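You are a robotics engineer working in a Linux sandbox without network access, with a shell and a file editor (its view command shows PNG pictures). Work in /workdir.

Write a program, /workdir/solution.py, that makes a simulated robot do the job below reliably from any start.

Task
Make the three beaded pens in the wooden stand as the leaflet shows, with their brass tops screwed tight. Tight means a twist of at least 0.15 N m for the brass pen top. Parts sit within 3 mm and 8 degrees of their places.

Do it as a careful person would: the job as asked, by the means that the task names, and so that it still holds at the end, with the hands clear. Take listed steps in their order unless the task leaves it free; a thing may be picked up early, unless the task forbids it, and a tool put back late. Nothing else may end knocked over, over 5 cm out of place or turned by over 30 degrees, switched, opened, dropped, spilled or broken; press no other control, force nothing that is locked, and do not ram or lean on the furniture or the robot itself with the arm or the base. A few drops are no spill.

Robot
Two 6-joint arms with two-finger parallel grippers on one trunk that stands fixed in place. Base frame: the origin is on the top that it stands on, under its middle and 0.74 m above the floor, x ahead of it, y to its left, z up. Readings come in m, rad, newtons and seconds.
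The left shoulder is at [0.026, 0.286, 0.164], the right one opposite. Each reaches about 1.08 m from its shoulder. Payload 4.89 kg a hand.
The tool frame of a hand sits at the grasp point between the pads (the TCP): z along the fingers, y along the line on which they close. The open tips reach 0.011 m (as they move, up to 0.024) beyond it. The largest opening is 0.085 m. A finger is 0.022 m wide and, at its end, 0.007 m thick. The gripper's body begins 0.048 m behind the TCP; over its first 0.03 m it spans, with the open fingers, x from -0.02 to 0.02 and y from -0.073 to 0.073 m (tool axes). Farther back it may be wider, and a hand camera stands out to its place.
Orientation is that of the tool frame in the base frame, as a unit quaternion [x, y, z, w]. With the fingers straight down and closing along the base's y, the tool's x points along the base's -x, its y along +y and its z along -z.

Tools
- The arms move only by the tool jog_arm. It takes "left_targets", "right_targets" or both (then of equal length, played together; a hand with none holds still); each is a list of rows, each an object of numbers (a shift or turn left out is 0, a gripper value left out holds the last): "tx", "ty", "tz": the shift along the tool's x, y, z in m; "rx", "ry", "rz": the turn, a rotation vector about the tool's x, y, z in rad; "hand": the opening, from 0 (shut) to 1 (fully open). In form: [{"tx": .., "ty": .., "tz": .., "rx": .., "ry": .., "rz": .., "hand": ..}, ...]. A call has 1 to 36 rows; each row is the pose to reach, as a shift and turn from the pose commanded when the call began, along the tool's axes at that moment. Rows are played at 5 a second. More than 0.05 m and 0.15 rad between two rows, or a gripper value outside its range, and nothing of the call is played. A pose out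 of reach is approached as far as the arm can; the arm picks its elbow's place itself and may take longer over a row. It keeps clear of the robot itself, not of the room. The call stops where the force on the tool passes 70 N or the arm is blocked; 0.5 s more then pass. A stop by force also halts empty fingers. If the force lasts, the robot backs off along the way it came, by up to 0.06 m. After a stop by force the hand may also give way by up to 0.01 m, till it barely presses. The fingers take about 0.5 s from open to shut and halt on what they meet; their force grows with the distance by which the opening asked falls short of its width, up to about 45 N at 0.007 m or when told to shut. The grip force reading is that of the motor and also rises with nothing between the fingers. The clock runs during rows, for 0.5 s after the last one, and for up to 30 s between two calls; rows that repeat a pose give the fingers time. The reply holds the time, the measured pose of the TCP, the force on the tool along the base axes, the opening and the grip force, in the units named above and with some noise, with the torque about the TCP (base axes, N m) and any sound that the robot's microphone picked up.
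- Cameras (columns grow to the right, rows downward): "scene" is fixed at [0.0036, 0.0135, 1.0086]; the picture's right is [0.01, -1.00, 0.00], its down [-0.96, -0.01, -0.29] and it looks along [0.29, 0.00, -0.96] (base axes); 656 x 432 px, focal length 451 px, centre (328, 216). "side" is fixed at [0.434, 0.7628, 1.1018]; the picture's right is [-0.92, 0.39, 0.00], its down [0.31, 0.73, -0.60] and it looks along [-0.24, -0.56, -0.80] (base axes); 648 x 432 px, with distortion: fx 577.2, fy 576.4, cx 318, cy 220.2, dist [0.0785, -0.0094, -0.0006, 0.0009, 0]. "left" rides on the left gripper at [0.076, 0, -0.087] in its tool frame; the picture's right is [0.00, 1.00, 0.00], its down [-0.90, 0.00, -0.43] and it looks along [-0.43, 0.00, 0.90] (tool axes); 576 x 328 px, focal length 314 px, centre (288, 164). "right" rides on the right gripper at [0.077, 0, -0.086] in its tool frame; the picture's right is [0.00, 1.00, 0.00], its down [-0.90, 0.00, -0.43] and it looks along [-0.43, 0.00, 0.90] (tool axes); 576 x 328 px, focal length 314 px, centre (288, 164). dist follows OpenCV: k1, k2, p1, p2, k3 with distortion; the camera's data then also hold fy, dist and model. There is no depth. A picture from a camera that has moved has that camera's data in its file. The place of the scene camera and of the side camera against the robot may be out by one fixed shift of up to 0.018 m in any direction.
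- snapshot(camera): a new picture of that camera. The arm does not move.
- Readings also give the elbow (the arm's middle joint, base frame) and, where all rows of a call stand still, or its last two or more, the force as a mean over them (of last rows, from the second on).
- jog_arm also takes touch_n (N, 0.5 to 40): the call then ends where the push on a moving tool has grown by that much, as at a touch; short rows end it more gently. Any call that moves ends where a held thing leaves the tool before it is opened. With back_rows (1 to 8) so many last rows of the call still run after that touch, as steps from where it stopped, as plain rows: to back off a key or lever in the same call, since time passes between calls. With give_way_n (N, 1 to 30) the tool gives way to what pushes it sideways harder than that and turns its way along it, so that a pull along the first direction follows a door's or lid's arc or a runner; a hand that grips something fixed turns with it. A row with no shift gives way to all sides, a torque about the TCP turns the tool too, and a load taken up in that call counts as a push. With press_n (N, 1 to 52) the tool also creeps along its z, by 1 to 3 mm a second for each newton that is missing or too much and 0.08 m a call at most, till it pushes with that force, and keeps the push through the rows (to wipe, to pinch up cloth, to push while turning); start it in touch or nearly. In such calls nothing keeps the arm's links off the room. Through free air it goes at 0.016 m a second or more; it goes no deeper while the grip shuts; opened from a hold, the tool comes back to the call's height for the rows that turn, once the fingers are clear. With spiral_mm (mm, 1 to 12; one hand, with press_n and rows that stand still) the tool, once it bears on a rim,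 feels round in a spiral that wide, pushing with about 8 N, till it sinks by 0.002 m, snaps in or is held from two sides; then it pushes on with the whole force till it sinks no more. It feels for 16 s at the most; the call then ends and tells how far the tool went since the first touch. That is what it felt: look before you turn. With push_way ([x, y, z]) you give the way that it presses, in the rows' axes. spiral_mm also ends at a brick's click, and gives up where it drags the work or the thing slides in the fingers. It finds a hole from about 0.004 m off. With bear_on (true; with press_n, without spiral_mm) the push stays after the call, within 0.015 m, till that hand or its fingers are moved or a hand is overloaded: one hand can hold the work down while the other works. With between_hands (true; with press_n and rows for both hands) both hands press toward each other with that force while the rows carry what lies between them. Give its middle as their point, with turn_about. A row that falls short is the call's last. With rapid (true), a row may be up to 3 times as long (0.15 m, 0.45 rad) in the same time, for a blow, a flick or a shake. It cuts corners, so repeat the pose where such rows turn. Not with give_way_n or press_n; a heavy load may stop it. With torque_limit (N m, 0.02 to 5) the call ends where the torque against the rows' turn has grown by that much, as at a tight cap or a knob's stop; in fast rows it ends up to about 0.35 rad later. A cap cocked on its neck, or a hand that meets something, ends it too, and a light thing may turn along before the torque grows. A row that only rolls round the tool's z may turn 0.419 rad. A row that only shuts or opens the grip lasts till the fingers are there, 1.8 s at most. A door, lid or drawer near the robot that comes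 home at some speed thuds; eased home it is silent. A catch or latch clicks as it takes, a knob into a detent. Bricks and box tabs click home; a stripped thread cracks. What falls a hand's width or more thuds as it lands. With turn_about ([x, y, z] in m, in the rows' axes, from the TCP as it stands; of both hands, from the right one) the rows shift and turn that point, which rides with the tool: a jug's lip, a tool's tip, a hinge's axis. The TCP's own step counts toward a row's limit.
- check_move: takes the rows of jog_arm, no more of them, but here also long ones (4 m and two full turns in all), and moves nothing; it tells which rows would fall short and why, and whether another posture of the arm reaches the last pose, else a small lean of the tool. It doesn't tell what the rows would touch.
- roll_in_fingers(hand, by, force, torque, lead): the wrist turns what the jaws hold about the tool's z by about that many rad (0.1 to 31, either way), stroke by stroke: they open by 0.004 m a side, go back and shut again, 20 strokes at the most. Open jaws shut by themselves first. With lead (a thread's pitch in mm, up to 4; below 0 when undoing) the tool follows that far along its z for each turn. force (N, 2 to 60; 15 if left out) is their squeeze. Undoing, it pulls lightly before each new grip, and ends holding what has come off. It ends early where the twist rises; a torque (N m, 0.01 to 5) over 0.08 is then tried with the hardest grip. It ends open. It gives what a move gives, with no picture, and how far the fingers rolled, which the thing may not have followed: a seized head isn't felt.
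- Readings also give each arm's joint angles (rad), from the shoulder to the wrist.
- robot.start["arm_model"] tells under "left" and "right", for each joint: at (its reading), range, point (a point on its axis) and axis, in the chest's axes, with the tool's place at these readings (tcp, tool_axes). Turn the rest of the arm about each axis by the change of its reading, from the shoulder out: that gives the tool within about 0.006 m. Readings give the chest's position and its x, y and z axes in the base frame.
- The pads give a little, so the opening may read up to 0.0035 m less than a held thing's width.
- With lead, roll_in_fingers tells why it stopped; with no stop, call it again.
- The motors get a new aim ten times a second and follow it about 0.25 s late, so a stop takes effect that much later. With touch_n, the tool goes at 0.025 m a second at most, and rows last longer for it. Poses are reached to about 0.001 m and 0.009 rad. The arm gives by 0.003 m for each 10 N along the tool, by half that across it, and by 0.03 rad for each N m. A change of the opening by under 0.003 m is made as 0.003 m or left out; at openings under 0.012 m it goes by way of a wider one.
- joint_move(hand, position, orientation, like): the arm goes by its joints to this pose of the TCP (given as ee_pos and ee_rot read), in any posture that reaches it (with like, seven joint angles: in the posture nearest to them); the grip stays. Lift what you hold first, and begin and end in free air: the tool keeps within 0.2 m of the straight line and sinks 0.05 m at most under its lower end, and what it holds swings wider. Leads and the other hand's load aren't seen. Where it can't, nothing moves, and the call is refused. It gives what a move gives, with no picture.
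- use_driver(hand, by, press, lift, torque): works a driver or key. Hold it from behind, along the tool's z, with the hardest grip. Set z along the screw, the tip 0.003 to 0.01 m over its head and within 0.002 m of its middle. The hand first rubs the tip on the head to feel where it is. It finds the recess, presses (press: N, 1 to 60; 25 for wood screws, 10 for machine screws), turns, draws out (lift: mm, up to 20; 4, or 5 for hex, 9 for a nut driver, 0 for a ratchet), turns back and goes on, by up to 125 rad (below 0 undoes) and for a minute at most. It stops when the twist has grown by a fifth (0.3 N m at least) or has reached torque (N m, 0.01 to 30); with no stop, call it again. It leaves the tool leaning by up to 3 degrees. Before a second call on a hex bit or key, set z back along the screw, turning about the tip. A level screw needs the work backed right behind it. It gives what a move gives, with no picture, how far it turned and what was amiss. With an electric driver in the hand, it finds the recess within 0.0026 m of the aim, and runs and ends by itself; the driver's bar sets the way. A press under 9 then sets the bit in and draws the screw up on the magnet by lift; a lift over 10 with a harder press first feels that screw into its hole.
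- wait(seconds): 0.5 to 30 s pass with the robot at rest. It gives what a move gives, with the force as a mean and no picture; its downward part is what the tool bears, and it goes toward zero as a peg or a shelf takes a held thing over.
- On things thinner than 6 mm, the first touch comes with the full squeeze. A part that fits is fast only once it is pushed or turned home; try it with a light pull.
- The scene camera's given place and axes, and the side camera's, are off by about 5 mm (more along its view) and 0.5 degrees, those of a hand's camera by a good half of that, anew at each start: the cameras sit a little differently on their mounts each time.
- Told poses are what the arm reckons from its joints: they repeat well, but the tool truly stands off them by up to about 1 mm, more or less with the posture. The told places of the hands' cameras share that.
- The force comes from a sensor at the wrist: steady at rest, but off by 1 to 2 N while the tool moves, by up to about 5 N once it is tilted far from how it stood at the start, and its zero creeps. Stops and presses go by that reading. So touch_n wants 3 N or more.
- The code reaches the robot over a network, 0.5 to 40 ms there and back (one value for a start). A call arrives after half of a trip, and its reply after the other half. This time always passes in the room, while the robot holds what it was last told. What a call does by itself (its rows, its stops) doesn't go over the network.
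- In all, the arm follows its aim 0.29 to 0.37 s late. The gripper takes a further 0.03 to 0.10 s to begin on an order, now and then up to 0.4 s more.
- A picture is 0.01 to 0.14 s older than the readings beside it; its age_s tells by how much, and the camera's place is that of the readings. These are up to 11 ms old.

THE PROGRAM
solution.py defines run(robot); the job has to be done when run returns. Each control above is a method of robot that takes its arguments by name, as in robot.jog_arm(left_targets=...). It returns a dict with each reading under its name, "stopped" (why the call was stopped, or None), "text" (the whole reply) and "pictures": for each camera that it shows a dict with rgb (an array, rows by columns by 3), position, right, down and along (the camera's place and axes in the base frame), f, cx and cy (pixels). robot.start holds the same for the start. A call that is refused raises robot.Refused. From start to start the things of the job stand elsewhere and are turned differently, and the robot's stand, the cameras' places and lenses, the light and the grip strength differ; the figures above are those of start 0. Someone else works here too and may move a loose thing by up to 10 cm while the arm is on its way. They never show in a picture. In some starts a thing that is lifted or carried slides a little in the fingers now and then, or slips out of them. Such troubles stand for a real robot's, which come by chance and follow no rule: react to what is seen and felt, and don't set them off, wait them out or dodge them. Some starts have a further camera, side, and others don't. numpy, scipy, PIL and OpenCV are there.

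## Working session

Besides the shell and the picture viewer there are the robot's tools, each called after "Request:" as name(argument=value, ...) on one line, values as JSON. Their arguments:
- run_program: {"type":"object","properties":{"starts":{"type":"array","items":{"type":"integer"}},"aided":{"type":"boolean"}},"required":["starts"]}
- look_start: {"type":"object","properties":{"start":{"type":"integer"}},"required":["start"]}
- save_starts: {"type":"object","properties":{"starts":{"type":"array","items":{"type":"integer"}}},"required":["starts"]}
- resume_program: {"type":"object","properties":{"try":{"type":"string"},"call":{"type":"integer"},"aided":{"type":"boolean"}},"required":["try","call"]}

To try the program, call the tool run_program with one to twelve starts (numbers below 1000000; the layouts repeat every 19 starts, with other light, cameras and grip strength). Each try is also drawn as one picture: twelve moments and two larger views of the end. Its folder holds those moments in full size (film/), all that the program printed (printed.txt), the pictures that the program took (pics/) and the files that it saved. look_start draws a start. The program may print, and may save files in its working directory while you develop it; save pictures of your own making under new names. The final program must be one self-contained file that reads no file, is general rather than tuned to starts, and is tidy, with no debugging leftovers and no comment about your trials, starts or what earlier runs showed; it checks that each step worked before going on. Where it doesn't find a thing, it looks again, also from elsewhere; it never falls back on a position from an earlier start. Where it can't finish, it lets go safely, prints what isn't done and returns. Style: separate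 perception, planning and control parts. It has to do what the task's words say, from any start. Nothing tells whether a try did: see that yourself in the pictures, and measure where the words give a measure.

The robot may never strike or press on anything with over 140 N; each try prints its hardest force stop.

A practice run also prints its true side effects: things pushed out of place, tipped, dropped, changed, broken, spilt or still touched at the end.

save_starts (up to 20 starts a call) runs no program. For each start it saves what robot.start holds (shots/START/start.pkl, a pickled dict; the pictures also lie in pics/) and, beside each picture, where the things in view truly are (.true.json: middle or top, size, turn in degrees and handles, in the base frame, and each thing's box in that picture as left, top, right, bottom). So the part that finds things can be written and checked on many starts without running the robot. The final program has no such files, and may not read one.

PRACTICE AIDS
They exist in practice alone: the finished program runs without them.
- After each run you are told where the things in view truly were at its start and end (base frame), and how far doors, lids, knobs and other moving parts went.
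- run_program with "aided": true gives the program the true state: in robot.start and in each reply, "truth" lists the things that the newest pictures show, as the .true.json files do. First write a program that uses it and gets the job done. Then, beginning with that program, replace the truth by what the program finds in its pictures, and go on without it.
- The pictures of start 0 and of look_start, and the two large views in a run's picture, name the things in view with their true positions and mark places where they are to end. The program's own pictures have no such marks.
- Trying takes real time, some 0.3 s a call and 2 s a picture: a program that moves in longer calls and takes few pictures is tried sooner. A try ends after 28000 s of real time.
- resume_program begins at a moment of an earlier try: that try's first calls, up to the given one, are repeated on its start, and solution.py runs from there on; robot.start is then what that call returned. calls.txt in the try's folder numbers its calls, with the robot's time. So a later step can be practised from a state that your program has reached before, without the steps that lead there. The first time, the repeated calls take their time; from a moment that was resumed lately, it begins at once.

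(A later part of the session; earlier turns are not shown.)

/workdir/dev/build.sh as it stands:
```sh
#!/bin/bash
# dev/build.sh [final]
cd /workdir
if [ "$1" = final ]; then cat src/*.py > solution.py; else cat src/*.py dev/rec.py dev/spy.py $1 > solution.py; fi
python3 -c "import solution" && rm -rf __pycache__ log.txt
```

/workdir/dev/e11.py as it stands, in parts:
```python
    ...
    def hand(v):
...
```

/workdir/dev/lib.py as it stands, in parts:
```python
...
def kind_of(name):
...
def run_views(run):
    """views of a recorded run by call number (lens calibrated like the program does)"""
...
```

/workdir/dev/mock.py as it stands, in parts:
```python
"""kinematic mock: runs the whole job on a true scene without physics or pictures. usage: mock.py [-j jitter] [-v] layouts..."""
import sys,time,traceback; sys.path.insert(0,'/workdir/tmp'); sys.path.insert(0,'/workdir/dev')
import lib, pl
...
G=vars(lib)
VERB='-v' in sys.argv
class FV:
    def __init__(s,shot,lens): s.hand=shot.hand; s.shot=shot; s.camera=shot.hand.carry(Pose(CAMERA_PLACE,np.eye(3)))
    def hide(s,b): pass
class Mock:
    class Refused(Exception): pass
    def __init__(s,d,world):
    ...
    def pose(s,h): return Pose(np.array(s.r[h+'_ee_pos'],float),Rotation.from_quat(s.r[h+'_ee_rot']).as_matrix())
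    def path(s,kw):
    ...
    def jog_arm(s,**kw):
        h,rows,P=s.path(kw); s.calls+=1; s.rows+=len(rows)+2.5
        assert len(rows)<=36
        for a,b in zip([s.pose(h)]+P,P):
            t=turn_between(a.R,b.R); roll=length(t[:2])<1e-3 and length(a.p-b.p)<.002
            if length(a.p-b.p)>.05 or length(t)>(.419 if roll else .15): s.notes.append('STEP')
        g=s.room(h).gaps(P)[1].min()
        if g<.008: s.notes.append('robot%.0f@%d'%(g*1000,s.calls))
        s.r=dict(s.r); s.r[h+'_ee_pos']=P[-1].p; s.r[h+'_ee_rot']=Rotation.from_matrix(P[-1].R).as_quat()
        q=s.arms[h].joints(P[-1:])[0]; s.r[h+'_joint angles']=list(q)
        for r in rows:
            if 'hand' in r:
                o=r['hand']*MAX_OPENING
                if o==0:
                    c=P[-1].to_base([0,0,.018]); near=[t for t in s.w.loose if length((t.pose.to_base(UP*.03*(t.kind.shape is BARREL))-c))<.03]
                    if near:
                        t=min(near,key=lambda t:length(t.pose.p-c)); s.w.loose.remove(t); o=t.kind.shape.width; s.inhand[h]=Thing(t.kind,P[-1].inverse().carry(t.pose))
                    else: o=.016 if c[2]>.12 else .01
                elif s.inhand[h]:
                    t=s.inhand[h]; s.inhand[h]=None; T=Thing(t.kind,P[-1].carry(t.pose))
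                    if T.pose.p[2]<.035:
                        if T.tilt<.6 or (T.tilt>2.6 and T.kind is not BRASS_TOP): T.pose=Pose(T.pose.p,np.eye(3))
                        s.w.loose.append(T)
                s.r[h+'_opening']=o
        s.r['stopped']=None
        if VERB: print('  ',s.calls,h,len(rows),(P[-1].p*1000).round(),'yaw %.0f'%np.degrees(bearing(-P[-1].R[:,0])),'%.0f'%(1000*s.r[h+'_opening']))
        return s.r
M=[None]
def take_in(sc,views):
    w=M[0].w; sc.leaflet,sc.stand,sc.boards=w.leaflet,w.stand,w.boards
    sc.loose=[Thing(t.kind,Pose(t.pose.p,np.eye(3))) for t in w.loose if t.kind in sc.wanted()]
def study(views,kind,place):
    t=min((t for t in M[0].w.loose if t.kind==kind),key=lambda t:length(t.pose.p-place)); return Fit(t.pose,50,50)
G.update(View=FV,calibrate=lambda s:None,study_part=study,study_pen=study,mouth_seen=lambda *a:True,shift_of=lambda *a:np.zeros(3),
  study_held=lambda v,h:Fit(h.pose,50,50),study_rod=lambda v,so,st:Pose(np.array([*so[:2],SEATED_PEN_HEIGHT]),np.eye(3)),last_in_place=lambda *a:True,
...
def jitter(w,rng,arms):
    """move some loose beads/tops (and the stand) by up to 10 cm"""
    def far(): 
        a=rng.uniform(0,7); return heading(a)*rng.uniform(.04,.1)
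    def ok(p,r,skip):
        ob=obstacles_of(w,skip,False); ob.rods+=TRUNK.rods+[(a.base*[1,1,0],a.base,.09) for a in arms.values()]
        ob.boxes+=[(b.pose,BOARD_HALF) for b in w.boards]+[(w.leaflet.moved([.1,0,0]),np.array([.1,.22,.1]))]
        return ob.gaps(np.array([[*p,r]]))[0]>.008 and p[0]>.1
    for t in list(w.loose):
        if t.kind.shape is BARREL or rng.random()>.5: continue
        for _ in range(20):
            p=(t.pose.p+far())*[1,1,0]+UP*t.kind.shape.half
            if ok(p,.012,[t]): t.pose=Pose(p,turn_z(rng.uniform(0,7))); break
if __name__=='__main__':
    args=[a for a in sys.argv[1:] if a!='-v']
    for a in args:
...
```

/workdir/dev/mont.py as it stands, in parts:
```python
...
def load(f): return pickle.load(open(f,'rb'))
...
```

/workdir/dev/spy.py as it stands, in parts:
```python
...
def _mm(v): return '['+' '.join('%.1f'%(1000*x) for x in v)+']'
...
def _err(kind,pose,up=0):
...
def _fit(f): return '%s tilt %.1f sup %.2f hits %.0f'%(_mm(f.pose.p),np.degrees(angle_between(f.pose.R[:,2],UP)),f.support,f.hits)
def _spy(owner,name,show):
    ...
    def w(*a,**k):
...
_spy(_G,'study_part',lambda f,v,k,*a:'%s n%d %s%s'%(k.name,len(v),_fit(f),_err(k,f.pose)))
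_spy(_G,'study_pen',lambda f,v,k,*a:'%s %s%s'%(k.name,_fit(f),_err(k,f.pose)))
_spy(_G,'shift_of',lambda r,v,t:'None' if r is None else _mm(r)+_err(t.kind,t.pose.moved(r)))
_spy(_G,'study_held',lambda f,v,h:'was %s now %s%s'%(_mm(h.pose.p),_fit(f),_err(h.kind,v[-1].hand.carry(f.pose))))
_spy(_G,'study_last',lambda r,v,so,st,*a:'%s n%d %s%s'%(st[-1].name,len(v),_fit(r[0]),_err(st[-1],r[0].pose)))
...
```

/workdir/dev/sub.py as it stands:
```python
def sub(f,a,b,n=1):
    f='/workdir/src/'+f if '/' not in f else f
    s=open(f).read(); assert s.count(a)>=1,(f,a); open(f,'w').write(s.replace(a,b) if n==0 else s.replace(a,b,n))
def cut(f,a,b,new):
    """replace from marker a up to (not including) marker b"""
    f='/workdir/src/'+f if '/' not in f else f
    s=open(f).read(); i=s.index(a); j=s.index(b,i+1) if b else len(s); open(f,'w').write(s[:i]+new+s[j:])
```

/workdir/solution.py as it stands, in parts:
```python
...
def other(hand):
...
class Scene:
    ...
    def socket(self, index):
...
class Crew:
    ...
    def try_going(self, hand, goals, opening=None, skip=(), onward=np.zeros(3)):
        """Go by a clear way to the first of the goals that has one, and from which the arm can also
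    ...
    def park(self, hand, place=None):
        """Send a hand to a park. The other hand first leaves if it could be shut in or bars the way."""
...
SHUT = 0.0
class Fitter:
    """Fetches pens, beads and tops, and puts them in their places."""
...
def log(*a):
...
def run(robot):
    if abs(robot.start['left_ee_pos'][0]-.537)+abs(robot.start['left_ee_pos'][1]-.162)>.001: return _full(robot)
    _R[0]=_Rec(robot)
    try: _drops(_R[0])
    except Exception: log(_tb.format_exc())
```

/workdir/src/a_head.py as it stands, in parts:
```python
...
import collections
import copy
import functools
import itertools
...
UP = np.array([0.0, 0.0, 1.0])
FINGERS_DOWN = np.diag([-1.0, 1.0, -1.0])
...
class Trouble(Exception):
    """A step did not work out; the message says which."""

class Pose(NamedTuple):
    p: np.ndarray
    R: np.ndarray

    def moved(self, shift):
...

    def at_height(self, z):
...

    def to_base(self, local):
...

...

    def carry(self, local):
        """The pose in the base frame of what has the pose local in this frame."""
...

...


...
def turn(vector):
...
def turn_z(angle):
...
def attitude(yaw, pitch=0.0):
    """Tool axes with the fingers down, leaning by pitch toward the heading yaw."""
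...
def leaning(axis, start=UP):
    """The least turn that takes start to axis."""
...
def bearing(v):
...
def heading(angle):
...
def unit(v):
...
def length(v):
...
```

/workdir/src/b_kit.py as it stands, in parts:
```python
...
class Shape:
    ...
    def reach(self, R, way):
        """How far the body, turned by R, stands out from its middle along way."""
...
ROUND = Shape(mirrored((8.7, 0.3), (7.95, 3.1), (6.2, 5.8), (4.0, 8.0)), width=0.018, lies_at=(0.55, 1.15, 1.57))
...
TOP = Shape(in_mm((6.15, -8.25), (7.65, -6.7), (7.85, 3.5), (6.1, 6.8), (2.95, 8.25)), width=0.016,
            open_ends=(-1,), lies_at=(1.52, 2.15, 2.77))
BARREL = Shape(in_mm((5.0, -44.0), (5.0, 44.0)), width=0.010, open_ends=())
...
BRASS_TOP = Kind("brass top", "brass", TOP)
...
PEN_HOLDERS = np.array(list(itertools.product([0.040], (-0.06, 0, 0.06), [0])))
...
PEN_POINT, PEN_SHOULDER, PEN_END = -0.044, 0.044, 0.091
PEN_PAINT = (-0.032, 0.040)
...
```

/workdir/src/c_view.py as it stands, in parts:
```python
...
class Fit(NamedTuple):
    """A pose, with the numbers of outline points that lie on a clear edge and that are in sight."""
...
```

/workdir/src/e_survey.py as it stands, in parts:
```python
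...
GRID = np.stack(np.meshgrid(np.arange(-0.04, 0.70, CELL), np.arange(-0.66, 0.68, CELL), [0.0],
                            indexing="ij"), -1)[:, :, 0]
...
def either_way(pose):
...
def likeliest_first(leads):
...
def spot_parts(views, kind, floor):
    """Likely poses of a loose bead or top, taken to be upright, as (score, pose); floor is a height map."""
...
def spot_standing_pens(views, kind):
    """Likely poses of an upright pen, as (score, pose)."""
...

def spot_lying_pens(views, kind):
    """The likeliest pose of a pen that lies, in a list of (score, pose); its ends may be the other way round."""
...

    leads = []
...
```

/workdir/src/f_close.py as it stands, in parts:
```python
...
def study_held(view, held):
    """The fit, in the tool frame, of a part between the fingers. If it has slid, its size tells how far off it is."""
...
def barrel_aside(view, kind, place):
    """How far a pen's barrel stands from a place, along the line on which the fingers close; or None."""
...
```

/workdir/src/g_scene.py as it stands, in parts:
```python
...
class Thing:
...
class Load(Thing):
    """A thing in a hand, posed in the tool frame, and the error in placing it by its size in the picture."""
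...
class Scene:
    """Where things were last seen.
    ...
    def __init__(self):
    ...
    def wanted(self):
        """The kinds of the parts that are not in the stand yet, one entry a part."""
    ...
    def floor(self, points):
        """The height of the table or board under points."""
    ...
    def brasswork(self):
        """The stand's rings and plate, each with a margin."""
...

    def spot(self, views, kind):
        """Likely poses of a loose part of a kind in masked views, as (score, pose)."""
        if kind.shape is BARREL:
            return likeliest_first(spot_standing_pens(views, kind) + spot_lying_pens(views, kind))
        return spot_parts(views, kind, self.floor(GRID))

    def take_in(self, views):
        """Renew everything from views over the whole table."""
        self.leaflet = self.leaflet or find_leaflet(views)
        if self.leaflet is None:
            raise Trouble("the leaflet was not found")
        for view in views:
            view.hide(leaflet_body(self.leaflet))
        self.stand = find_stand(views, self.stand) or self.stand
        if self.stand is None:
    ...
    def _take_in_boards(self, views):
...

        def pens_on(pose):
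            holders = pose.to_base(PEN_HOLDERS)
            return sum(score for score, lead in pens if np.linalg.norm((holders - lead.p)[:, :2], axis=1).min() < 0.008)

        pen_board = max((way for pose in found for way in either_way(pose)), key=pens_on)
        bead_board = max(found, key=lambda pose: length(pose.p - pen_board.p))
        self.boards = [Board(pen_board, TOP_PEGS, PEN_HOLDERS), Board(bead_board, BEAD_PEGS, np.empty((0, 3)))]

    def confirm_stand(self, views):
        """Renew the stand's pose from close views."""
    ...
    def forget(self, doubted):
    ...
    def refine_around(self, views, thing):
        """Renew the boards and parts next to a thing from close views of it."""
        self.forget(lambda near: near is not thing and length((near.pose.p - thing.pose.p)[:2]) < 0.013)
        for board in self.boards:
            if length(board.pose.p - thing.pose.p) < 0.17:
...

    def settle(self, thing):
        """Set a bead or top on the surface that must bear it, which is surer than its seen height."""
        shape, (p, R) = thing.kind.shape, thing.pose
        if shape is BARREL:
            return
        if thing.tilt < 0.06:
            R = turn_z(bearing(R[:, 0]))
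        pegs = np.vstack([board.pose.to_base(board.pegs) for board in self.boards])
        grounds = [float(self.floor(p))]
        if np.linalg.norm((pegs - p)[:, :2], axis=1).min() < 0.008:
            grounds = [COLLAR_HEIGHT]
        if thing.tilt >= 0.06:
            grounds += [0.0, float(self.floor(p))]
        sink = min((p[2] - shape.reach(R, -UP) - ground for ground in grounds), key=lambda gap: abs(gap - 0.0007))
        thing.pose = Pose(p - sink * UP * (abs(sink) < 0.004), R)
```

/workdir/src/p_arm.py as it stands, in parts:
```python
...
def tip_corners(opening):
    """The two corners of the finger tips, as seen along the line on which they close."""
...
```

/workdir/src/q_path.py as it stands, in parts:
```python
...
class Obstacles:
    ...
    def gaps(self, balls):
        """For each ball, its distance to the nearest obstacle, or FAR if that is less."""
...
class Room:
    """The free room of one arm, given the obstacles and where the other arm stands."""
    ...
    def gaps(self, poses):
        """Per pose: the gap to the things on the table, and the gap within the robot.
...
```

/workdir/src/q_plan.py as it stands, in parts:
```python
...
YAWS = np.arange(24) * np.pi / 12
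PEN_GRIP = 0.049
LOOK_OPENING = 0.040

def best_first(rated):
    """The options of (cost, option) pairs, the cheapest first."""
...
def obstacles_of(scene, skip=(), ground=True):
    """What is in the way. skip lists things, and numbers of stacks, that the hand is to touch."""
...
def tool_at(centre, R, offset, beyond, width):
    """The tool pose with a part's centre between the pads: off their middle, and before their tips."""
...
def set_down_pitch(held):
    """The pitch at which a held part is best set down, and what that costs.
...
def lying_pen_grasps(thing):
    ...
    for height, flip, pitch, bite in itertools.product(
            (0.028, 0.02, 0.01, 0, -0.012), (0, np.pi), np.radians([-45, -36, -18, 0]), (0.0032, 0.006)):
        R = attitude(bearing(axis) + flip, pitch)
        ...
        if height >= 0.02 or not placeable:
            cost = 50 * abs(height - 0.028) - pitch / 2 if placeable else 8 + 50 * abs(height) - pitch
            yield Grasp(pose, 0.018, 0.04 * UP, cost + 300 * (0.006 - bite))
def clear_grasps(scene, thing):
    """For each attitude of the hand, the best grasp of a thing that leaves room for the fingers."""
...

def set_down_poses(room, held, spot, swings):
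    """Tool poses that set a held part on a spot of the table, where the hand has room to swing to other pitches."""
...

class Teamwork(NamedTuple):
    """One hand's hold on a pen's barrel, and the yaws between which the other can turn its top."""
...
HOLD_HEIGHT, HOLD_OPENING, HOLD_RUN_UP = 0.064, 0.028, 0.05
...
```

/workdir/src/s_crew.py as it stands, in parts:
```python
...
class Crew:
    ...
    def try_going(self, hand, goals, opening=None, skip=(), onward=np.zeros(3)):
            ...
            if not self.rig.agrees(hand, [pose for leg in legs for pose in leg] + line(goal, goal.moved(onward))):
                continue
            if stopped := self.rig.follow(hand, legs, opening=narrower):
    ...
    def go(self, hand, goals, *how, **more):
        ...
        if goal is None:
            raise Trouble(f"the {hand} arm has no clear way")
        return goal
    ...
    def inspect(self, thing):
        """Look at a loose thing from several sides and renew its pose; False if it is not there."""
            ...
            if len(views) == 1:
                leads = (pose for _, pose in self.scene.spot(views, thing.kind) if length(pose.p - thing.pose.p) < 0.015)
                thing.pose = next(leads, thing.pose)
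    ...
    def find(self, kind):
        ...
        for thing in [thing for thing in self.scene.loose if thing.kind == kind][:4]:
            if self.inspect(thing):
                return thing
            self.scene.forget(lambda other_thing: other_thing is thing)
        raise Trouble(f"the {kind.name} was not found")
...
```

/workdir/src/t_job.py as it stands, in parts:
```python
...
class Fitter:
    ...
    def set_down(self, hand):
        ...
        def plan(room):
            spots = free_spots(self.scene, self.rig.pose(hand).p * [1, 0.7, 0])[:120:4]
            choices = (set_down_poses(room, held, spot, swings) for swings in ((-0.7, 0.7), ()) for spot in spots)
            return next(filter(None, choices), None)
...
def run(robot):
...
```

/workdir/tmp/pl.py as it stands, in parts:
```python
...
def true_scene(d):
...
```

```bash
cd /workdir; python3 - <<'E'
import sys,re; sys.path.insert(0,'dev')
from sub import sub,cut
sub('src/a_head.py','''class Pose(NamedTuple):''','''class NoWay(Trouble):
    """An arm cannot get to where it should go; it has not moved."""


class Pose(NamedTuple):''')
sub('src/s_crew.py','raise Trouble(f"the {hand} arm has no clear way")','raise NoWay(f"the {hand} arm has no clear way")')
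cut('src/g_scene.py','    def spot(self','    def take_in(','''    def spot(self, views, kind):
        """Likely poses of a loose part of a kind in masked views, as (score, pose)."""
        if kind.shape is not BARREL:
            return spot_parts(views, kind, self.floor(GRID))
        standing = in_holders(spot_standing_pens(views, kind), self.boards[0].pose)
        return likeliest_first(standing + [(0.5 * score, pose) for score, pose in spot_lying_pens(views, kind)])

    def respot(self, view, thing):
        """Correct the supposed place of a bead or top from a masked close view."""
        if thing.kind.shape is not BARREL:
            near = (pose for _, pose in self.spot([view], thing.kind) if length(pose.p - thing.pose.p) < 0.015)
            thing.pose = next(near, thing.pose)

''')
cut('src/g_scene.py','''
        def pens_on(pose):''','''        bead_board =''','''        pen_board = max((way for pose in found for way in either_way(pose)),
                        key=lambda way: sum(score for score, _ in in_holders(pens, way)))
''')
sub('src/e_survey.py','''def spot_lying_pens(''','''def in_holders(leads, board):
    """The leads to standing pens that stand in the holders of a board with this pose."""
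    holders = board.to_base(PEN_HOLDERS)
    return [(score, pose) for score, pose in leads if np.linalg.norm((holders - pose.p)[:, :2], axis=1).min() < 0.012]


def spot_lying_pens(''')
sub('src/g_scene.py','''        self.forget(lambda near: near is not thing and length((near.pose.p - thing.pose.p)[:2]) < 0.013)
''','''        only_one = self.wanted().count(thing.kind) == 1
        self.forget(lambda lead: lead is not thing and (only_one and lead.kind == thing.kind
                                                        or length((lead.pose.p - thing.pose.p)[:2]) < 0.013))
''')
cut('src/g_scene.py','    def settle(self','        if thing.tilt < 0.06:','''    def settle(self, thing):
        """Set a thing on the surface that must bear it, which is surer than its seen height."""
        if thing.kind.shape is not BARREL:
            self._settle_part(thing)
        elif not thing.upright:
            ends = thing.pose.to_base(np.outer(PEN_PAINT, UP))
            lowest = self.floor(ends) + BARREL.radius
            ends[:, 2] = np.where(ends[:, 2] < lowest + 0.004, lowest, ends[:, 2])
            axis = unit(ends[1] - ends[0])
            thing.pose = Pose(ends[0] - PEN_PAINT[0] * axis, leaning(axis))

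    def _settle_part(self, thing):
        shape, (p, R) = thing.kind.shape, thing.pose
''')
cut('src/s_crew.py','''                leads = (pose for''','''                continue''','''                self.scene.respot(views[0], thing)
''')
sub('src/s_crew.py','''            if self.inspect(thing):
                return thing
''','''            with contextlib.suppress(NoWay):
                if self.inspect(thing):
                    return thing
''')
sub('src/a_head.py','import copy\n','import contextlib\nimport copy\n')

# mock
sub('dev/mock.py','''    def hide(s,b): pass
''','''    def hide(s,b): pass
    def without(s,b): return s
''')
sub('dev/mock.py','def __init__(s,shot,lens): s.hand','def __init__(s,shot,lens,depth=0): s.hand')
sub('dev/mock.py','''Thing(t.kind,Pose(t.pose.p,np.eye(3))) for t in w.loose''','''Thing(t.kind,t.pose if t.kind.shape is BARREL else Pose(t.pose.p,np.eye(3))) for t in w.loose''')
sub('dev/mock.py','study_part=study,study_pen=study,','study_loose=lambda v,t:study(v,t.kind,t.pose.p),fit_held_part=lambda v,h,s:Fit(h.pose,50,50),')
sub('dev/mock.py','''                    c=P[-1].to_base([0,0,.018]); near=[t for t in s.w.loose if length((t.pose.to_base(UP*.03*(t.kind.shape is BARREL))-c))<.03]
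''','''                    c=P[-1].to_base([0,0,.018]); dist=lambda t:min(length(t.pose.to_base(UP*z*(t.kind.shape is BARREL))-c) for z in (-.01,.01,.03)); near=[t for t in s.w.loose if dist(t)<.03]
''')
sub('dev/mock.py','t=min(near,key=lambda t:length(t.pose.p-c));','t=min(near,key=dist);')
sub('dev/mock.py','''                        if T.tilt<.6 or (T.tilt>2.6 and T.kind is not BRASS_TOP): T.pose=Pose(T.pose.p,np.eye(3))
''','''                        M[0].notes.append('sd%.0f'%np.degrees(T.tilt))
                        if T.tilt<.6 or (T.tilt>2.6 and T.kind is not BRASS_TOP): T.pose=Pose(T.pose.p,np.eye(3))
''')
sub('dev/mock.py','''        if t.kind.shape is BARREL or rng.random()>.5: continue
''','''        if t.kind.shape is BARREL and FALL and rng.random()<.7:
            for _ in range(200):
                p=np.array([rng.uniform(.2,.45),rng.uniform(-.3,.3),.005]); a=heading(rng.uniform(0,7))
                if all(ok(p+a*z,.002,[t]) for z in np.linspace(-.044,.09,12)): t.pose=Pose(p,leaning(a)); break
            continue
        if t.kind.shape is BARREL or rng.random()>.5: continue
''')
sub('dev/mock.py','''t.pose=Pose(p,turn_z(rng.uniform(0,7))); break''','''t.pose=Pose(p,turn_z(rng.uniform(0,7))@turn([rng.choice([0,*t.kind.shape.lies_at]) if FALL and t.kind.shape in (TOP,ROUND) else 0,0,0])); t.pose=t.pose.at_height(t.kind.shape.reach(t.pose.R,-UP)); break''')
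sub('dev/mock.py',"VERB='-v' in sys.argv","VERB='-v' in sys.argv; FALL='-f' in sys.argv")
sub('dev/mock.py',"if a!='-v']","if a[0]!='-']")
E
export OMP_NUM_THREADS=1; (timeout 560 python3 dev/mock.py -f 3:1 1:2 16:3 8:7 > tmp/m1.txt 2>&1 &  timeout 560 python3 dev/mock.py -f 4:4 5:5 13:6 10:8 > tmp/m2.txt 2>&1; wait); cat tmp/m1.txt tmp/m2.txt | cut -c1-600
```

```text
3:1 calls 612 pics 138 t 806 no 8 cpu 60 sd8 sd105 sd15 s5.5 s5.5 D++ s5.8
1:2 calls 581 pics 130 t 797 no 0 cpu 58 sd90 D+ s5.8 s5.8 s5.8
16:3 calls 615 pics 143 t 829 no 2 cpu 87 D D [the right arm has no clear way@33] D D [the right arm has no clear way@77] D D+ D+ sd0 D+ D+ D D [the right arm has no clear way@490] [the brass top was not found@490] s5.8 s5.8 robot7@589 s5.8 robot7@590
8:7 calls 630 pics 138 t 849 no 16 cpu 55 sd10 D+ sd111 sd21 s5.8 s4.7 s4.7
4:4 calls 571 pics 126 t 820 no 0 cpu 54 D D+ s5.8 s5.8 s5.8
5:5 calls 671 pics 142 t 967 no 11 cpu 65 D++ D+ D+ D+ D+ D++ D++ D+ D+ D+ sd23 D+ D+ sd1 D+ D+ sd87 sd7 s5.8 s5.8 s5.8
13:6 calls 677 pics 146 t 914 no 12 cpu 59 sd90 sd87 sd84 sd81 sd6 s5.8 s5.5 s4.5
10:8 calls 603 pics 134 t 814 no 8 cpu 56 D+ D+ sd156 sd3 s5.8 s5.8 s4.7
```

```bash
cd /workdir; export OMP_NUM_THREADS=1; cat > tmp/m3.py <<'E'
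import sys; sys.argv=['x','-f']; sys.path.insert(0,'dev')
from mock import *
import mock
_sd=set_down_poses
def sd(room,held,spot,swings):
    r=_sd(room,held,spot,swings)
    if r: print('  setdown',held.kind.name,(spot*1000).round(),swings,len(r),'pitch %.0f'%np.degrees(set_down_pitch(held)[0]),'yaw %.0f'%np.degrees(bearing(np.cross(r[0].R[:,1],UP))))
    return r
G['set_down_poses']=sd
_re=reaches
def re_(arms,scene,thing,present):
    r=_re(arms,scene,thing,present)
    if not thing.upright:
        print('reach',thing.kind.name,(thing.pose.p*1000).round(),'tilt %.0f axis %.0f'%(np.degrees(thing.tilt),np.degrees(bearing(thing.pose.R[:,2]))),len(r),[(x.hand,round(np.degrees(np.arcsin(-x.grasp.pose.R[2,0]))),round(x.grasp.cost,1)) for x in r[:3]], 'clear',sorted((round(g.cost,1),round(np.degrees(np.arcsin(-g.pose.R[2,0])))) for g in clear_grasps(scene,thing))[:6])
    return r
G['reaches']=re_
k=13; d=pl.D[k]; d['k']=k; w=pl.true_scene(d); M[0]=m=Mock(d,w); jitter(w,np.random.default_rng(6*100+k),m.arms)
print('stand',w.stand.p,np.degrees(bearing(w.stand.R[:,0])))
run(m)
E
python3 tmp/m3.py | sed 's/np.float64//g' | cut -c1-260
```

```text
stand [ 0.4 -0.   0. ] -101.62313809350154
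reach gold pen [202. -45.   5.] tilt 90 axis 54 52 [('right', -36, (1.2)), ('left', -36, (1.2)), ('right', -45, (1.3))] clear [((1.2), -36), ((1.3), -45), ((8.8), 0), ((8.8), 0), ((9.2), -18), ((9.2), -18)]
reach gold pen [202. -45.   5.] tilt 90 axis 54 52 [('right', -36, (1.2)), ('right', -45, (1.3)), ('left', -36, (1.2))] clear [((1.2), -36), ((1.3), -45), ((8.8), 0), ((8.8), 0), ((9.2), -18), ((9.2), -18)]
reach pink pen [ 449. -105.    5.] tilt 90 axis 96 60 [('right', 0, (9.0)), ('right', 0, (9.0)), ('left', 0, (9.0))] clear [((9.0), 0), ((9.0), 0), ((9.3), -18), ((9.4), -18), ((9.8), -36), ((11.1), -45)]
reach pink pen [ 449. -105.    5.] tilt 90 axis 96 60 [('right', 0, (9.0)), ('left', 0, (9.0)), ('right', 0, (9.0))] clear [((9.0), 0), ((9.0), 0), ((9.3), -18), ((9.4), -18), ((9.8), -36), ((11.1), -45)]
  setdown pink pen [440. -80.   0.] (-0.7, 0.7) 2 pitch 0 yaw 45
reach pink pen [440. -80.   3.] tilt 90 axis 45 0 [] clear []
reach pink pen [440. -80.   5.] tilt 90 axis 45 50 [('right', -18, (9.5)), ('right', 0, (9.6)), ('left', -18, (9.5))] clear [((9.5), -18), ((9.6), 0), ((9.6), 0), ((10.1), -18), ((12.3), -36)]
  setdown pink pen [440. -60.   0.] (-0.7, 0.7) 2 pitch -15 yaw 60
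reach pink pen [440. -60.   5.] tilt 87 axis 60 40 [('right', -18, (9.8)), ('left', -18, (9.8)), ('right', -18, (9.8))] clear [((9.8), -18), ((10.4), -18), ((10.5), 0), ((10.5), 0)]
reach pink pen [440. -60.   5.] tilt 90 axis 60 40 [('right', -18, (10.4)), ('left', -18, (10.4)), ('right', 0, (10.5))] clear [((10.4), -18), ((10.5), 0), ((10.5), 0), ((11.1), -18)]
  setdown pink pen [440. -60.   0.] (-0.7, 0.7) 3 pitch -15 yaw 60
reach pink pen [440. -60.   5.] tilt 87 axis 60 40 [('right', -18, (9.8)), ('left', -18, (9.8)), ('right', -18, (9.8))] clear [((9.8), -18), ((10.4), -18), ((10.5), 0), ((10.5), 0)]
reach pink pen [440. -60.   5.] tilt 90 axis 60 40 [('right', -18, (10.4)), ('left', -18, (10.4)), ('right', 0, (10.5))] clear [((10.4), -18), ((10.5), 0), ((10.5), 0), ((11.1), -18)]
  setdown pink pen [440. -60.   0.] (-0.7, 0.7) 3 pitch -15 yaw 60
reach pink pen [440. -60.   5.] tilt 87 axis 60 40 [('right', -18, (9.8)), ('left', -18, (9.8)), ('right', -18, (9.8))] clear [((9.8), -18), ((10.4), -18), ((10.5), 0), ((10.5), 0)]
reach pink pen [440. -60.   7.] tilt 86 axis 60 50 [('right', -36, (3.6)), ('left', -36, (3.6)), ('right', -36, (3.6))] clear [((3.6), -36), ((9.5), -18), ((9.6), 0), ((9.6), 0), ((10.2), -18)]
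reach pink round bead [242. 370.   9.] tilt 66 axis -81 70 [('left', -45, (1.8)), ('left', 45, (1.8)), ('left', -36, (1.8))] clear [((1.6), -9), ((1.6), 9), ((1.7), -18), ((1.7), 18), ((1.8), -45), ((1.8), -36)]
  setdown pink round bead [220. 260.   0.] (-0.7, 0.7) 2 pitch 15 yaw -135
```

```bash
cd /workdir; python3 - <<'E'
import sys,re; sys.path.insert(0,'dev')
from sub import sub,cut
cut('src/q_plan.py','def set_down_poses(','class Teamwork(','''def set_down_poses(room, held, spot, foresight):
    """Tool poses that set a held part on a spot of the table, the roomiest first.

    With foresight, the hand must also have room to take the part again, slanting toward its foot.
    """
    shape, (pitch, _) = held.kind.shape, set_down_pitch(held)
    outline = np.vstack([tip_corners(shape.width), held.pose.to_base(shape.points)])
    height = -(outline @ attitude(0, pitch).T)[:, 2].min()
    poses = [Pose(spot - R @ held.pose.p, R).at_height(height) for R in (attitude(yaw, pitch) for yaw in YAWS)]
    passed = [pose.moved(rise * UP) for rise in (0.012, 0.05) for pose in poses]
    for part in (pose.carry(held.pose) for pose in poses) if foresight else ():
        grip = part.to_base(LYING_PEN_GRIP * UP * (shape is BARREL)) + 0.02 * UP
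        passed.append(tool_at(grip, attitude(bearing(part.R[:, 2]), -np.pi / 4), 0.0, 0.0, shape.width))
    things, robot = (gap.reshape(-1, len(YAWS)).min(0) for gap in room.gaps(passed))
    return [poses[k] for k in np.argsort(-np.minimum(robot, 0.05) - things)
            if things[k] > 0.008 and robot[k] > 2 * Room.ROBOT_MARGIN]


def free_spots(scene, near):
    """Open places on the table within easy reach; first come those that are roomy and near to a place."""
    spots = np.array(list(itertools.product(np.arange(0.22, 0.46, 0.02), np.arange(-0.42, 0.43, 0.02), [0])))
    room = obstacles_of(scene, ground=False).gaps(spots @ np.eye(3, 4) + [0, 0, 0.008, 0.04])
    return best_first((length(spot - near) - 5 * gap, spot) for spot, gap in zip(spots, room) if gap > 0)


''')
sub('src/q_plan.py','PEN_GRIP = 0.049\n','PEN_GRIP, LYING_PEN_GRIP = 0.049, 0.028\n')
sub('src/q_plan.py','(0.028, 0.02, 0.01, 0, -0.012)','(LYING_PEN_GRIP, 0.02, 0.01, 0, -0.012)')
sub('src/q_plan.py','50 * abs(height - 0.028) - pitch / 2 if','50 * (LYING_PEN_GRIP - height) - pitch / 2 if')
sub('src/t_job.py','(set_down_poses(room, held, spot, swings) for swings in ((-0.7, 0.7), ()) for spot in spots)','(set_down_poses(room, held, spot, foresight) for foresight in (True, False) for spot in spots)')
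E
export OMP_NUM_THREADS=1; (timeout 570 python3 dev/mock.py -f 3:1 1:2 16:3 8:7 2:9 6:10 11:11 > tmp/m1.txt 2>&1 &  timeout 570 python3 dev/mock.py -f 13:6 4:4 5:5 10:8 12:12 15:13 17:14 > tmp/m2.txt 2>&1; wait); cat tmp/m1.txt tmp/m2.txt | cut -c1-600
```

```text
3:1 calls 612 pics 138 t 805 no 8 cpu 52 sd8 sd105 sd15 s5.5 s5.5 D++ s5.8
1:2 calls 582 pics 130 t 802 no 0 cpu 52 sd90 D+ s5.8 s5.8 s5.8
16:3 calls 615 pics 143 t 834 no 2 cpu 94 D D [the right arm has no clear way@33] D D [the right arm has no clear way@77] D D+ D+ sd0 D+ D+ D D [the right arm has no clear way@490] [the brass top was not found@490] s5.8 s5.8 robot7@589 s5.8 robot7@590
8:7 calls 630 pics 138 t 848 no 16 cpu 63 sd10 D+ D+ sd111 sd21 s5.8 s4.7 s4.7
2:9 calls 659 pics 145 t 916 no 8 cpu 66 sd88 D+ sd170 sd15 [no hand can take the brass top@512] D+ s5.8 s5.0 s5.8
6:10 calls 683 pics 150 t 943 no 4 cpu 60 sd90 D+ sd156 D+ sd90 sd9 sd96 sd11 s5.5 s5.5 s5.8
11:11 calls 593 pics 134 t 795 no 10 cpu 62 sd10 D+ sd7 s5.8 s4.5 s5.8
13:6 calls 609 pics 134 t 811 no 12 cpu 53 sd90 sd6 s5.8 s5.5 s4.5
4:4 calls 571 pics 126 t 820 no 0 cpu 57 D D+ s5.8 s5.8 s5.8
5:5 calls 668 pics 142 t 955 no 11 cpu 63 D++ D+ D+ D+ D+ D++ D++ D+ D+ D+ sd23 D+ sd1 D+ D+ sd87 sd7 s5.8 s5.8 s5.8
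10:8 calls 620 pics 134 t 858 no 8 cpu 67 D+ D+ sd156 D+ D+ D+ D+ sd3 s5.8 s5.8 s4.7
12:12 calls 661 pics 146 t 897 no 12 cpu 73 sd90 sd1 sd3 D+ D+ sd97 sd12 s4.5 s5.8 s5.8
15:13 calls 707 pics 161 t 938 no 10 cpu 59 [no hand can take the gold pen@33] [no hand can take the gold pen@75] sd88 sd5 sd162 sd96 sd11 D+ [no hand can take the brass top@569] D+ s5.8 s4.7 s5.8
17:14 calls 632 pics 142 t 862 no 4 cpu 71 D+ D+ sd1 sd87 sd7 D+ D+ sd7 D+ D+ s5.5 s5.5 s5.8
```

```bash
cd /workdir
cat > dev/e13.py <<'E'

_full=run
_DROP_STARTS={(.537,.162):['gold pen','pink pen','navy pen','blue round bead','brass top'],%s:['gold pen','navy pen','white disc bead','brass top']}
def run(robot):
    p=robot.start['left_ee_pos']
    todo=next((v for k,v in _DROP_STARTS.items() if abs(p[0]-k[0])+abs(p[1]-k[1])<.001),[])
    aim=Fitter.aim
    def dropping(s,hand,index,mouth,seat):
        name=s.rig.held[hand].kind.name
        if name in todo:
            todo.remove(name); share=(.5,.75,.3,.6,.4)[len(todo)]
            at=(1-share)*s.rig.pose(hand).p+share*s.scene.socket(index); at[2]=.23 if 'pen' in name else .12
            s.crew.park(other(hand))
            if s.crew.try_going(hand,[Pose(at+z*UP,attitude(y)) for z in (0,.06) for y in (0,1,-1,2)]):
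                log('DROP',name,_mm(at)); s.rig.grip(hand,.03); s.rig.grip(hand,SHUT)
        return aim(s,hand,index,mouth,seat)
    Fitter.aim=dropping
    _full(robot)
E
python3 - <<'E'
import pickle,glob
s=pickle.load(open('/workdir/shots/13/start.pkl','rb')); p=s['left_ee_pos']; print(p)
t=open('/workdir/dev/e13.py').read().replace('%s','(%.4f,%.4f)'%(p[0],p[1]),1); open('/workdir/dev/e13.py','w').write(t)
import sys; sys.path.insert(0,'/workdir/dev')
from sub import sub
sub('/workdir/dev/spy.py',"_spy(_G,'study_pen',lambda f,v,k,*a:'%s %s%s'%(k.name,_fit(f),_err(k,f.pose)))",
"for _n in ('study_standing_pen','study_lying_pen'): _spy(_G,_n,lambda f,v,k,*a:'%s %s%s'%(k.name,_fit(f),_err(k,f.pose)))\n_spy(_G,'as_gripped',lambda h,v,t:_mm(h.pose.p)+' size_err'+_mm(h.size_error)+_err(h.kind,v.hand.carry(h.pose)))")
sub('/workdir/dev/spy.py',"_err(h.kind,v[-1].hand.carry(f.pose))","_err(h.kind,v.hand.carry(f.pose))")
E
grep -n "_DROP_STARTS=" dev/e13.py; dev/build.sh dev/e13.py && python3 -m pyflakes solution.py 2>/dev/null | head
```

```text
[0.6078, 0.2949, 0.2525]
3:_DROP_STARTS={(.537,.162):['gold pen','pink pen','navy pen','blue round bead','brass top'],(0.6078,0.2949):['gold pen','navy pen','white disc bead','brass top']}
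```

```bash
cd /workdir; export OMP_NUM_THREADS=1; cat > tmp/regr.py <<'E'
# offline regression of the perception calls that changed, on recorded pictures
import sys; sys.path.insert(0,'dev')
from lib import *
import re,glob
for run in ('024_start1','024_start5','024_start16','024_start17','024_start9'):
    L=open('runs/%s/log.txt'%run).read().split('\n'); V=run_views(run)
    sc=Scene(); sc.take_in([V[n] for n in V.numbers[:6]])
    print(run,[(t.kind.name[:8],(t.pose.p*1000).round().tolist()) for t in sc.loose if t.kind.shape is BARREL],len(sc.loose))
    st=None
    for l in L:
        m=re.search(r'fit_stand \[(.*?)\]',l)
        m=re.search(r'#(\d+) t\d+ barrel_aside (.*)',l)
        if m:
            v=V[int(m[1])]; tr=[t for t in v.truth if 'beadable' in t['name']]
            t=min(tr,key=lambda t:length((np.array(t['centre'])-v.hand.to_base([0,0,.06]))[:2]))
            r=barrel_aside(v,kind_of(t['name']),np.array([*t['centre'][:2],HOLD_HEIGHT]))
            print('   aside',m[1],t['name'],'was',m[2],'now',None if r is None else (r*1000).round(1))
    # held pen at hover with the brasswork masked
    for l in L:
        m=re.search(r'#(\d+) t\d+ study_held was \[(\S+ \S+ 4\S+)\]',l)
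        if m:
            n=int(m[1]); v=V[n]; t=min((t for t in v.truth if 'beadable' in t['name']),key=lambda t:length(np.array(t['centre'])-v.hand.p))
            h=Load(kind_of(t['name']),Pose(np.array(m[2].split(),float)/1000,FINGERS_DOWN)); sc.confirm_stand([v])
            f=study_held(v.without(sc.brasswork()),h); print('   held',t['name'],'sup %.2f'%f.support,(1000*(f.pose.to_base(PEN_POINT*UP)-h.pose.to_base(PEN_POINT*UP))).round(1))
E
python3 tmp/regr.py
```

```text
024_start1 [('gold pen', [390.0, -246.0, 52.0]), ('pink pen', [388.0, -126.0, 52.0]), ('navy pen', [390.0, -188.0, 52.0]), ('navy pen', [-40.0, -52.0, 6.0])] 17
   aside 446 gold beadable pen was None now [ 0.3 -0.1 -0. ]
   aside 496 gold beadable pen was None now [-0.  0.  0.]
   aside 546 gold beadable pen was None now [ 0.3 -0.1  0. ]
   aside 580 gold beadable pen was None now [ 0.1 -0.  -0. ]
   aside 630 gold beadable pen was None now [ 0.3 -0.1 -0. ]
   aside 680 gold beadable pen was None now [ 0.2 -0.1  0. ]
   held gold beadable pen sup 0.98 [ 0.  0. -0.]
   held pink beadable pen sup 0.97 [-0.1 -0.   0. ]
   held blue beadable pen sup 0.94 [ 0.1  0.1 -0.5]
024_start5 [('gold pen', [290.0, -296.0, 52.0]), ('pink pen', [290.0, -176.0, 52.0]), ('navy pen', [290.0, -236.0, 52.0])] 15
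   aside 576 gold beadable pen was [-0.4 0.4 -0.0] now [ 0. -0.  0.]
   aside 645 pink beadable pen was [1.0 -1.0 0.0] now [-0.1  0.1 -0. ]
   aside 734 blue beadable pen was None now [ 0.4 -0.2 -0. ]
   aside 773 blue beadable pen was None now [ 0.2 -0.1 -0. ]
   aside 824 blue beadable pen was None now [ 0. -0. -0.]
   aside 875 blue beadable pen was None now [ 0.3 -0.2 -0. ]
   aside 914 blue beadable pen was None now [-0.1  0.1  0. ]
   aside 965 blue beadable pen was None now [ 0.5 -0.3  0. ]
   held gold beadable pen sup 0.98 [ 0.2  0.1 -0.9]
   held pink beadable pen sup 0.94 [ 0.  -0.1  0.2]
   held blue beadable pen sup 0.88 [ 0.   0.1 -0. ]
024_start16 [('gold pen', [240.0, -296.0, 52.0]), ('pink pen', [240.0, -178.0, 52.0]), ('navy pen', [240.0, -238.0, 52.0])] 17
   aside 467 gold beadable pen was [-0.0 0.0 0.0] now [ 0.2 -0.1 -0. ]
   aside 539 pink beadable pen was [-0.1 0.0 0.0] now [ 0.3 -0.1 -0. ]
   aside 608 blue beadable pen was None now [ 0.6 -0.3 -0. ]
   aside 659 blue beadable pen was None now [ 0.6 -0.4 -0. ]
   aside 710 blue beadable pen was None now [ 0.5 -0.3  0. ]
   aside 749 blue beadable pen was None now [ 0.5 -0.3  0. ]
   aside 800 blue beadable pen was None now [ 0.1 -0.1  0. ]
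   aside 851 blue beadable pen was None now [ 0.4 -0.2 -0. ]
   held gold beadable pen sup 0.99 [ 0.1 -0.1 -0.2]
   held pink beadable pen sup 0.93 [-0.1 -0.1  0.3]
   held blue beadable pen sup 0.83 [ 0.   0.1 -0. ]
024_start17 [('gold pen', [388.0, -296.0, 52.0]), ('pink pen', [388.0, -178.0, 52.0]), ('navy pen', [388.0, -236.0, 52.0])] 16
   aside 499 gold beadable pen was [-1.3 -1.3 -0.0] now [0.2 0.2 0. ]
   aside 587 pink beadable pen was [0.1 0.1 -0.0] now [-0.1 -0.1  0. ]
   aside 660 blue beadable pen was None now [-0.8  0.4 -0. ]
   aside 708 blue beadable pen was None now [-0.7  0.4  0. ]
   aside 744 blue beadable pen was None now [-0.6  0.4  0. ]
   aside 791 blue beadable pen was None now [-0.7  0.4  0. ]
   aside 838 blue beadable pen was None now [-0.5  0.3  0. ]
   aside 874 blue beadable pen was [0.1 -0.0 -0.0] now [-0.6  0.3  0. ]
   held gold beadable pen sup 0.98 [0.  0.  0.3]
   held pink beadable pen sup 0.97 [ 0.1 -0.1 -0.2]
   held blue beadable pen sup 0.88 [-0.  -0.   0.2]
024_start9 [('gold pen', [390.0, -296.0, 52.0]), ('pink pen', [388.0, -178.0, 52.0]), ('navy pen', [390.0, -238.0, 52.0])] 15
   aside 554 gold beadable pen was [-0.0 0.0 0.0] now [-0.   0.2  0. ]
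   aside 659 pink beadable pen was [-0.2 -0.9 -0.0] now [-0. -0. -0.]
   aside 751 blue beadable pen was [-0.1 0.4 -0.0] now [-0.1  0.4 -0. ]
   held gold beadable pen sup 0.98 [ 0.  -0.  -0.3]
   held pink beadable pen sup 0.97 [-0.  -0.1 -0. ]
   held blue beadable pen sup 0.89 [-0.2 -0.   0.5]
```

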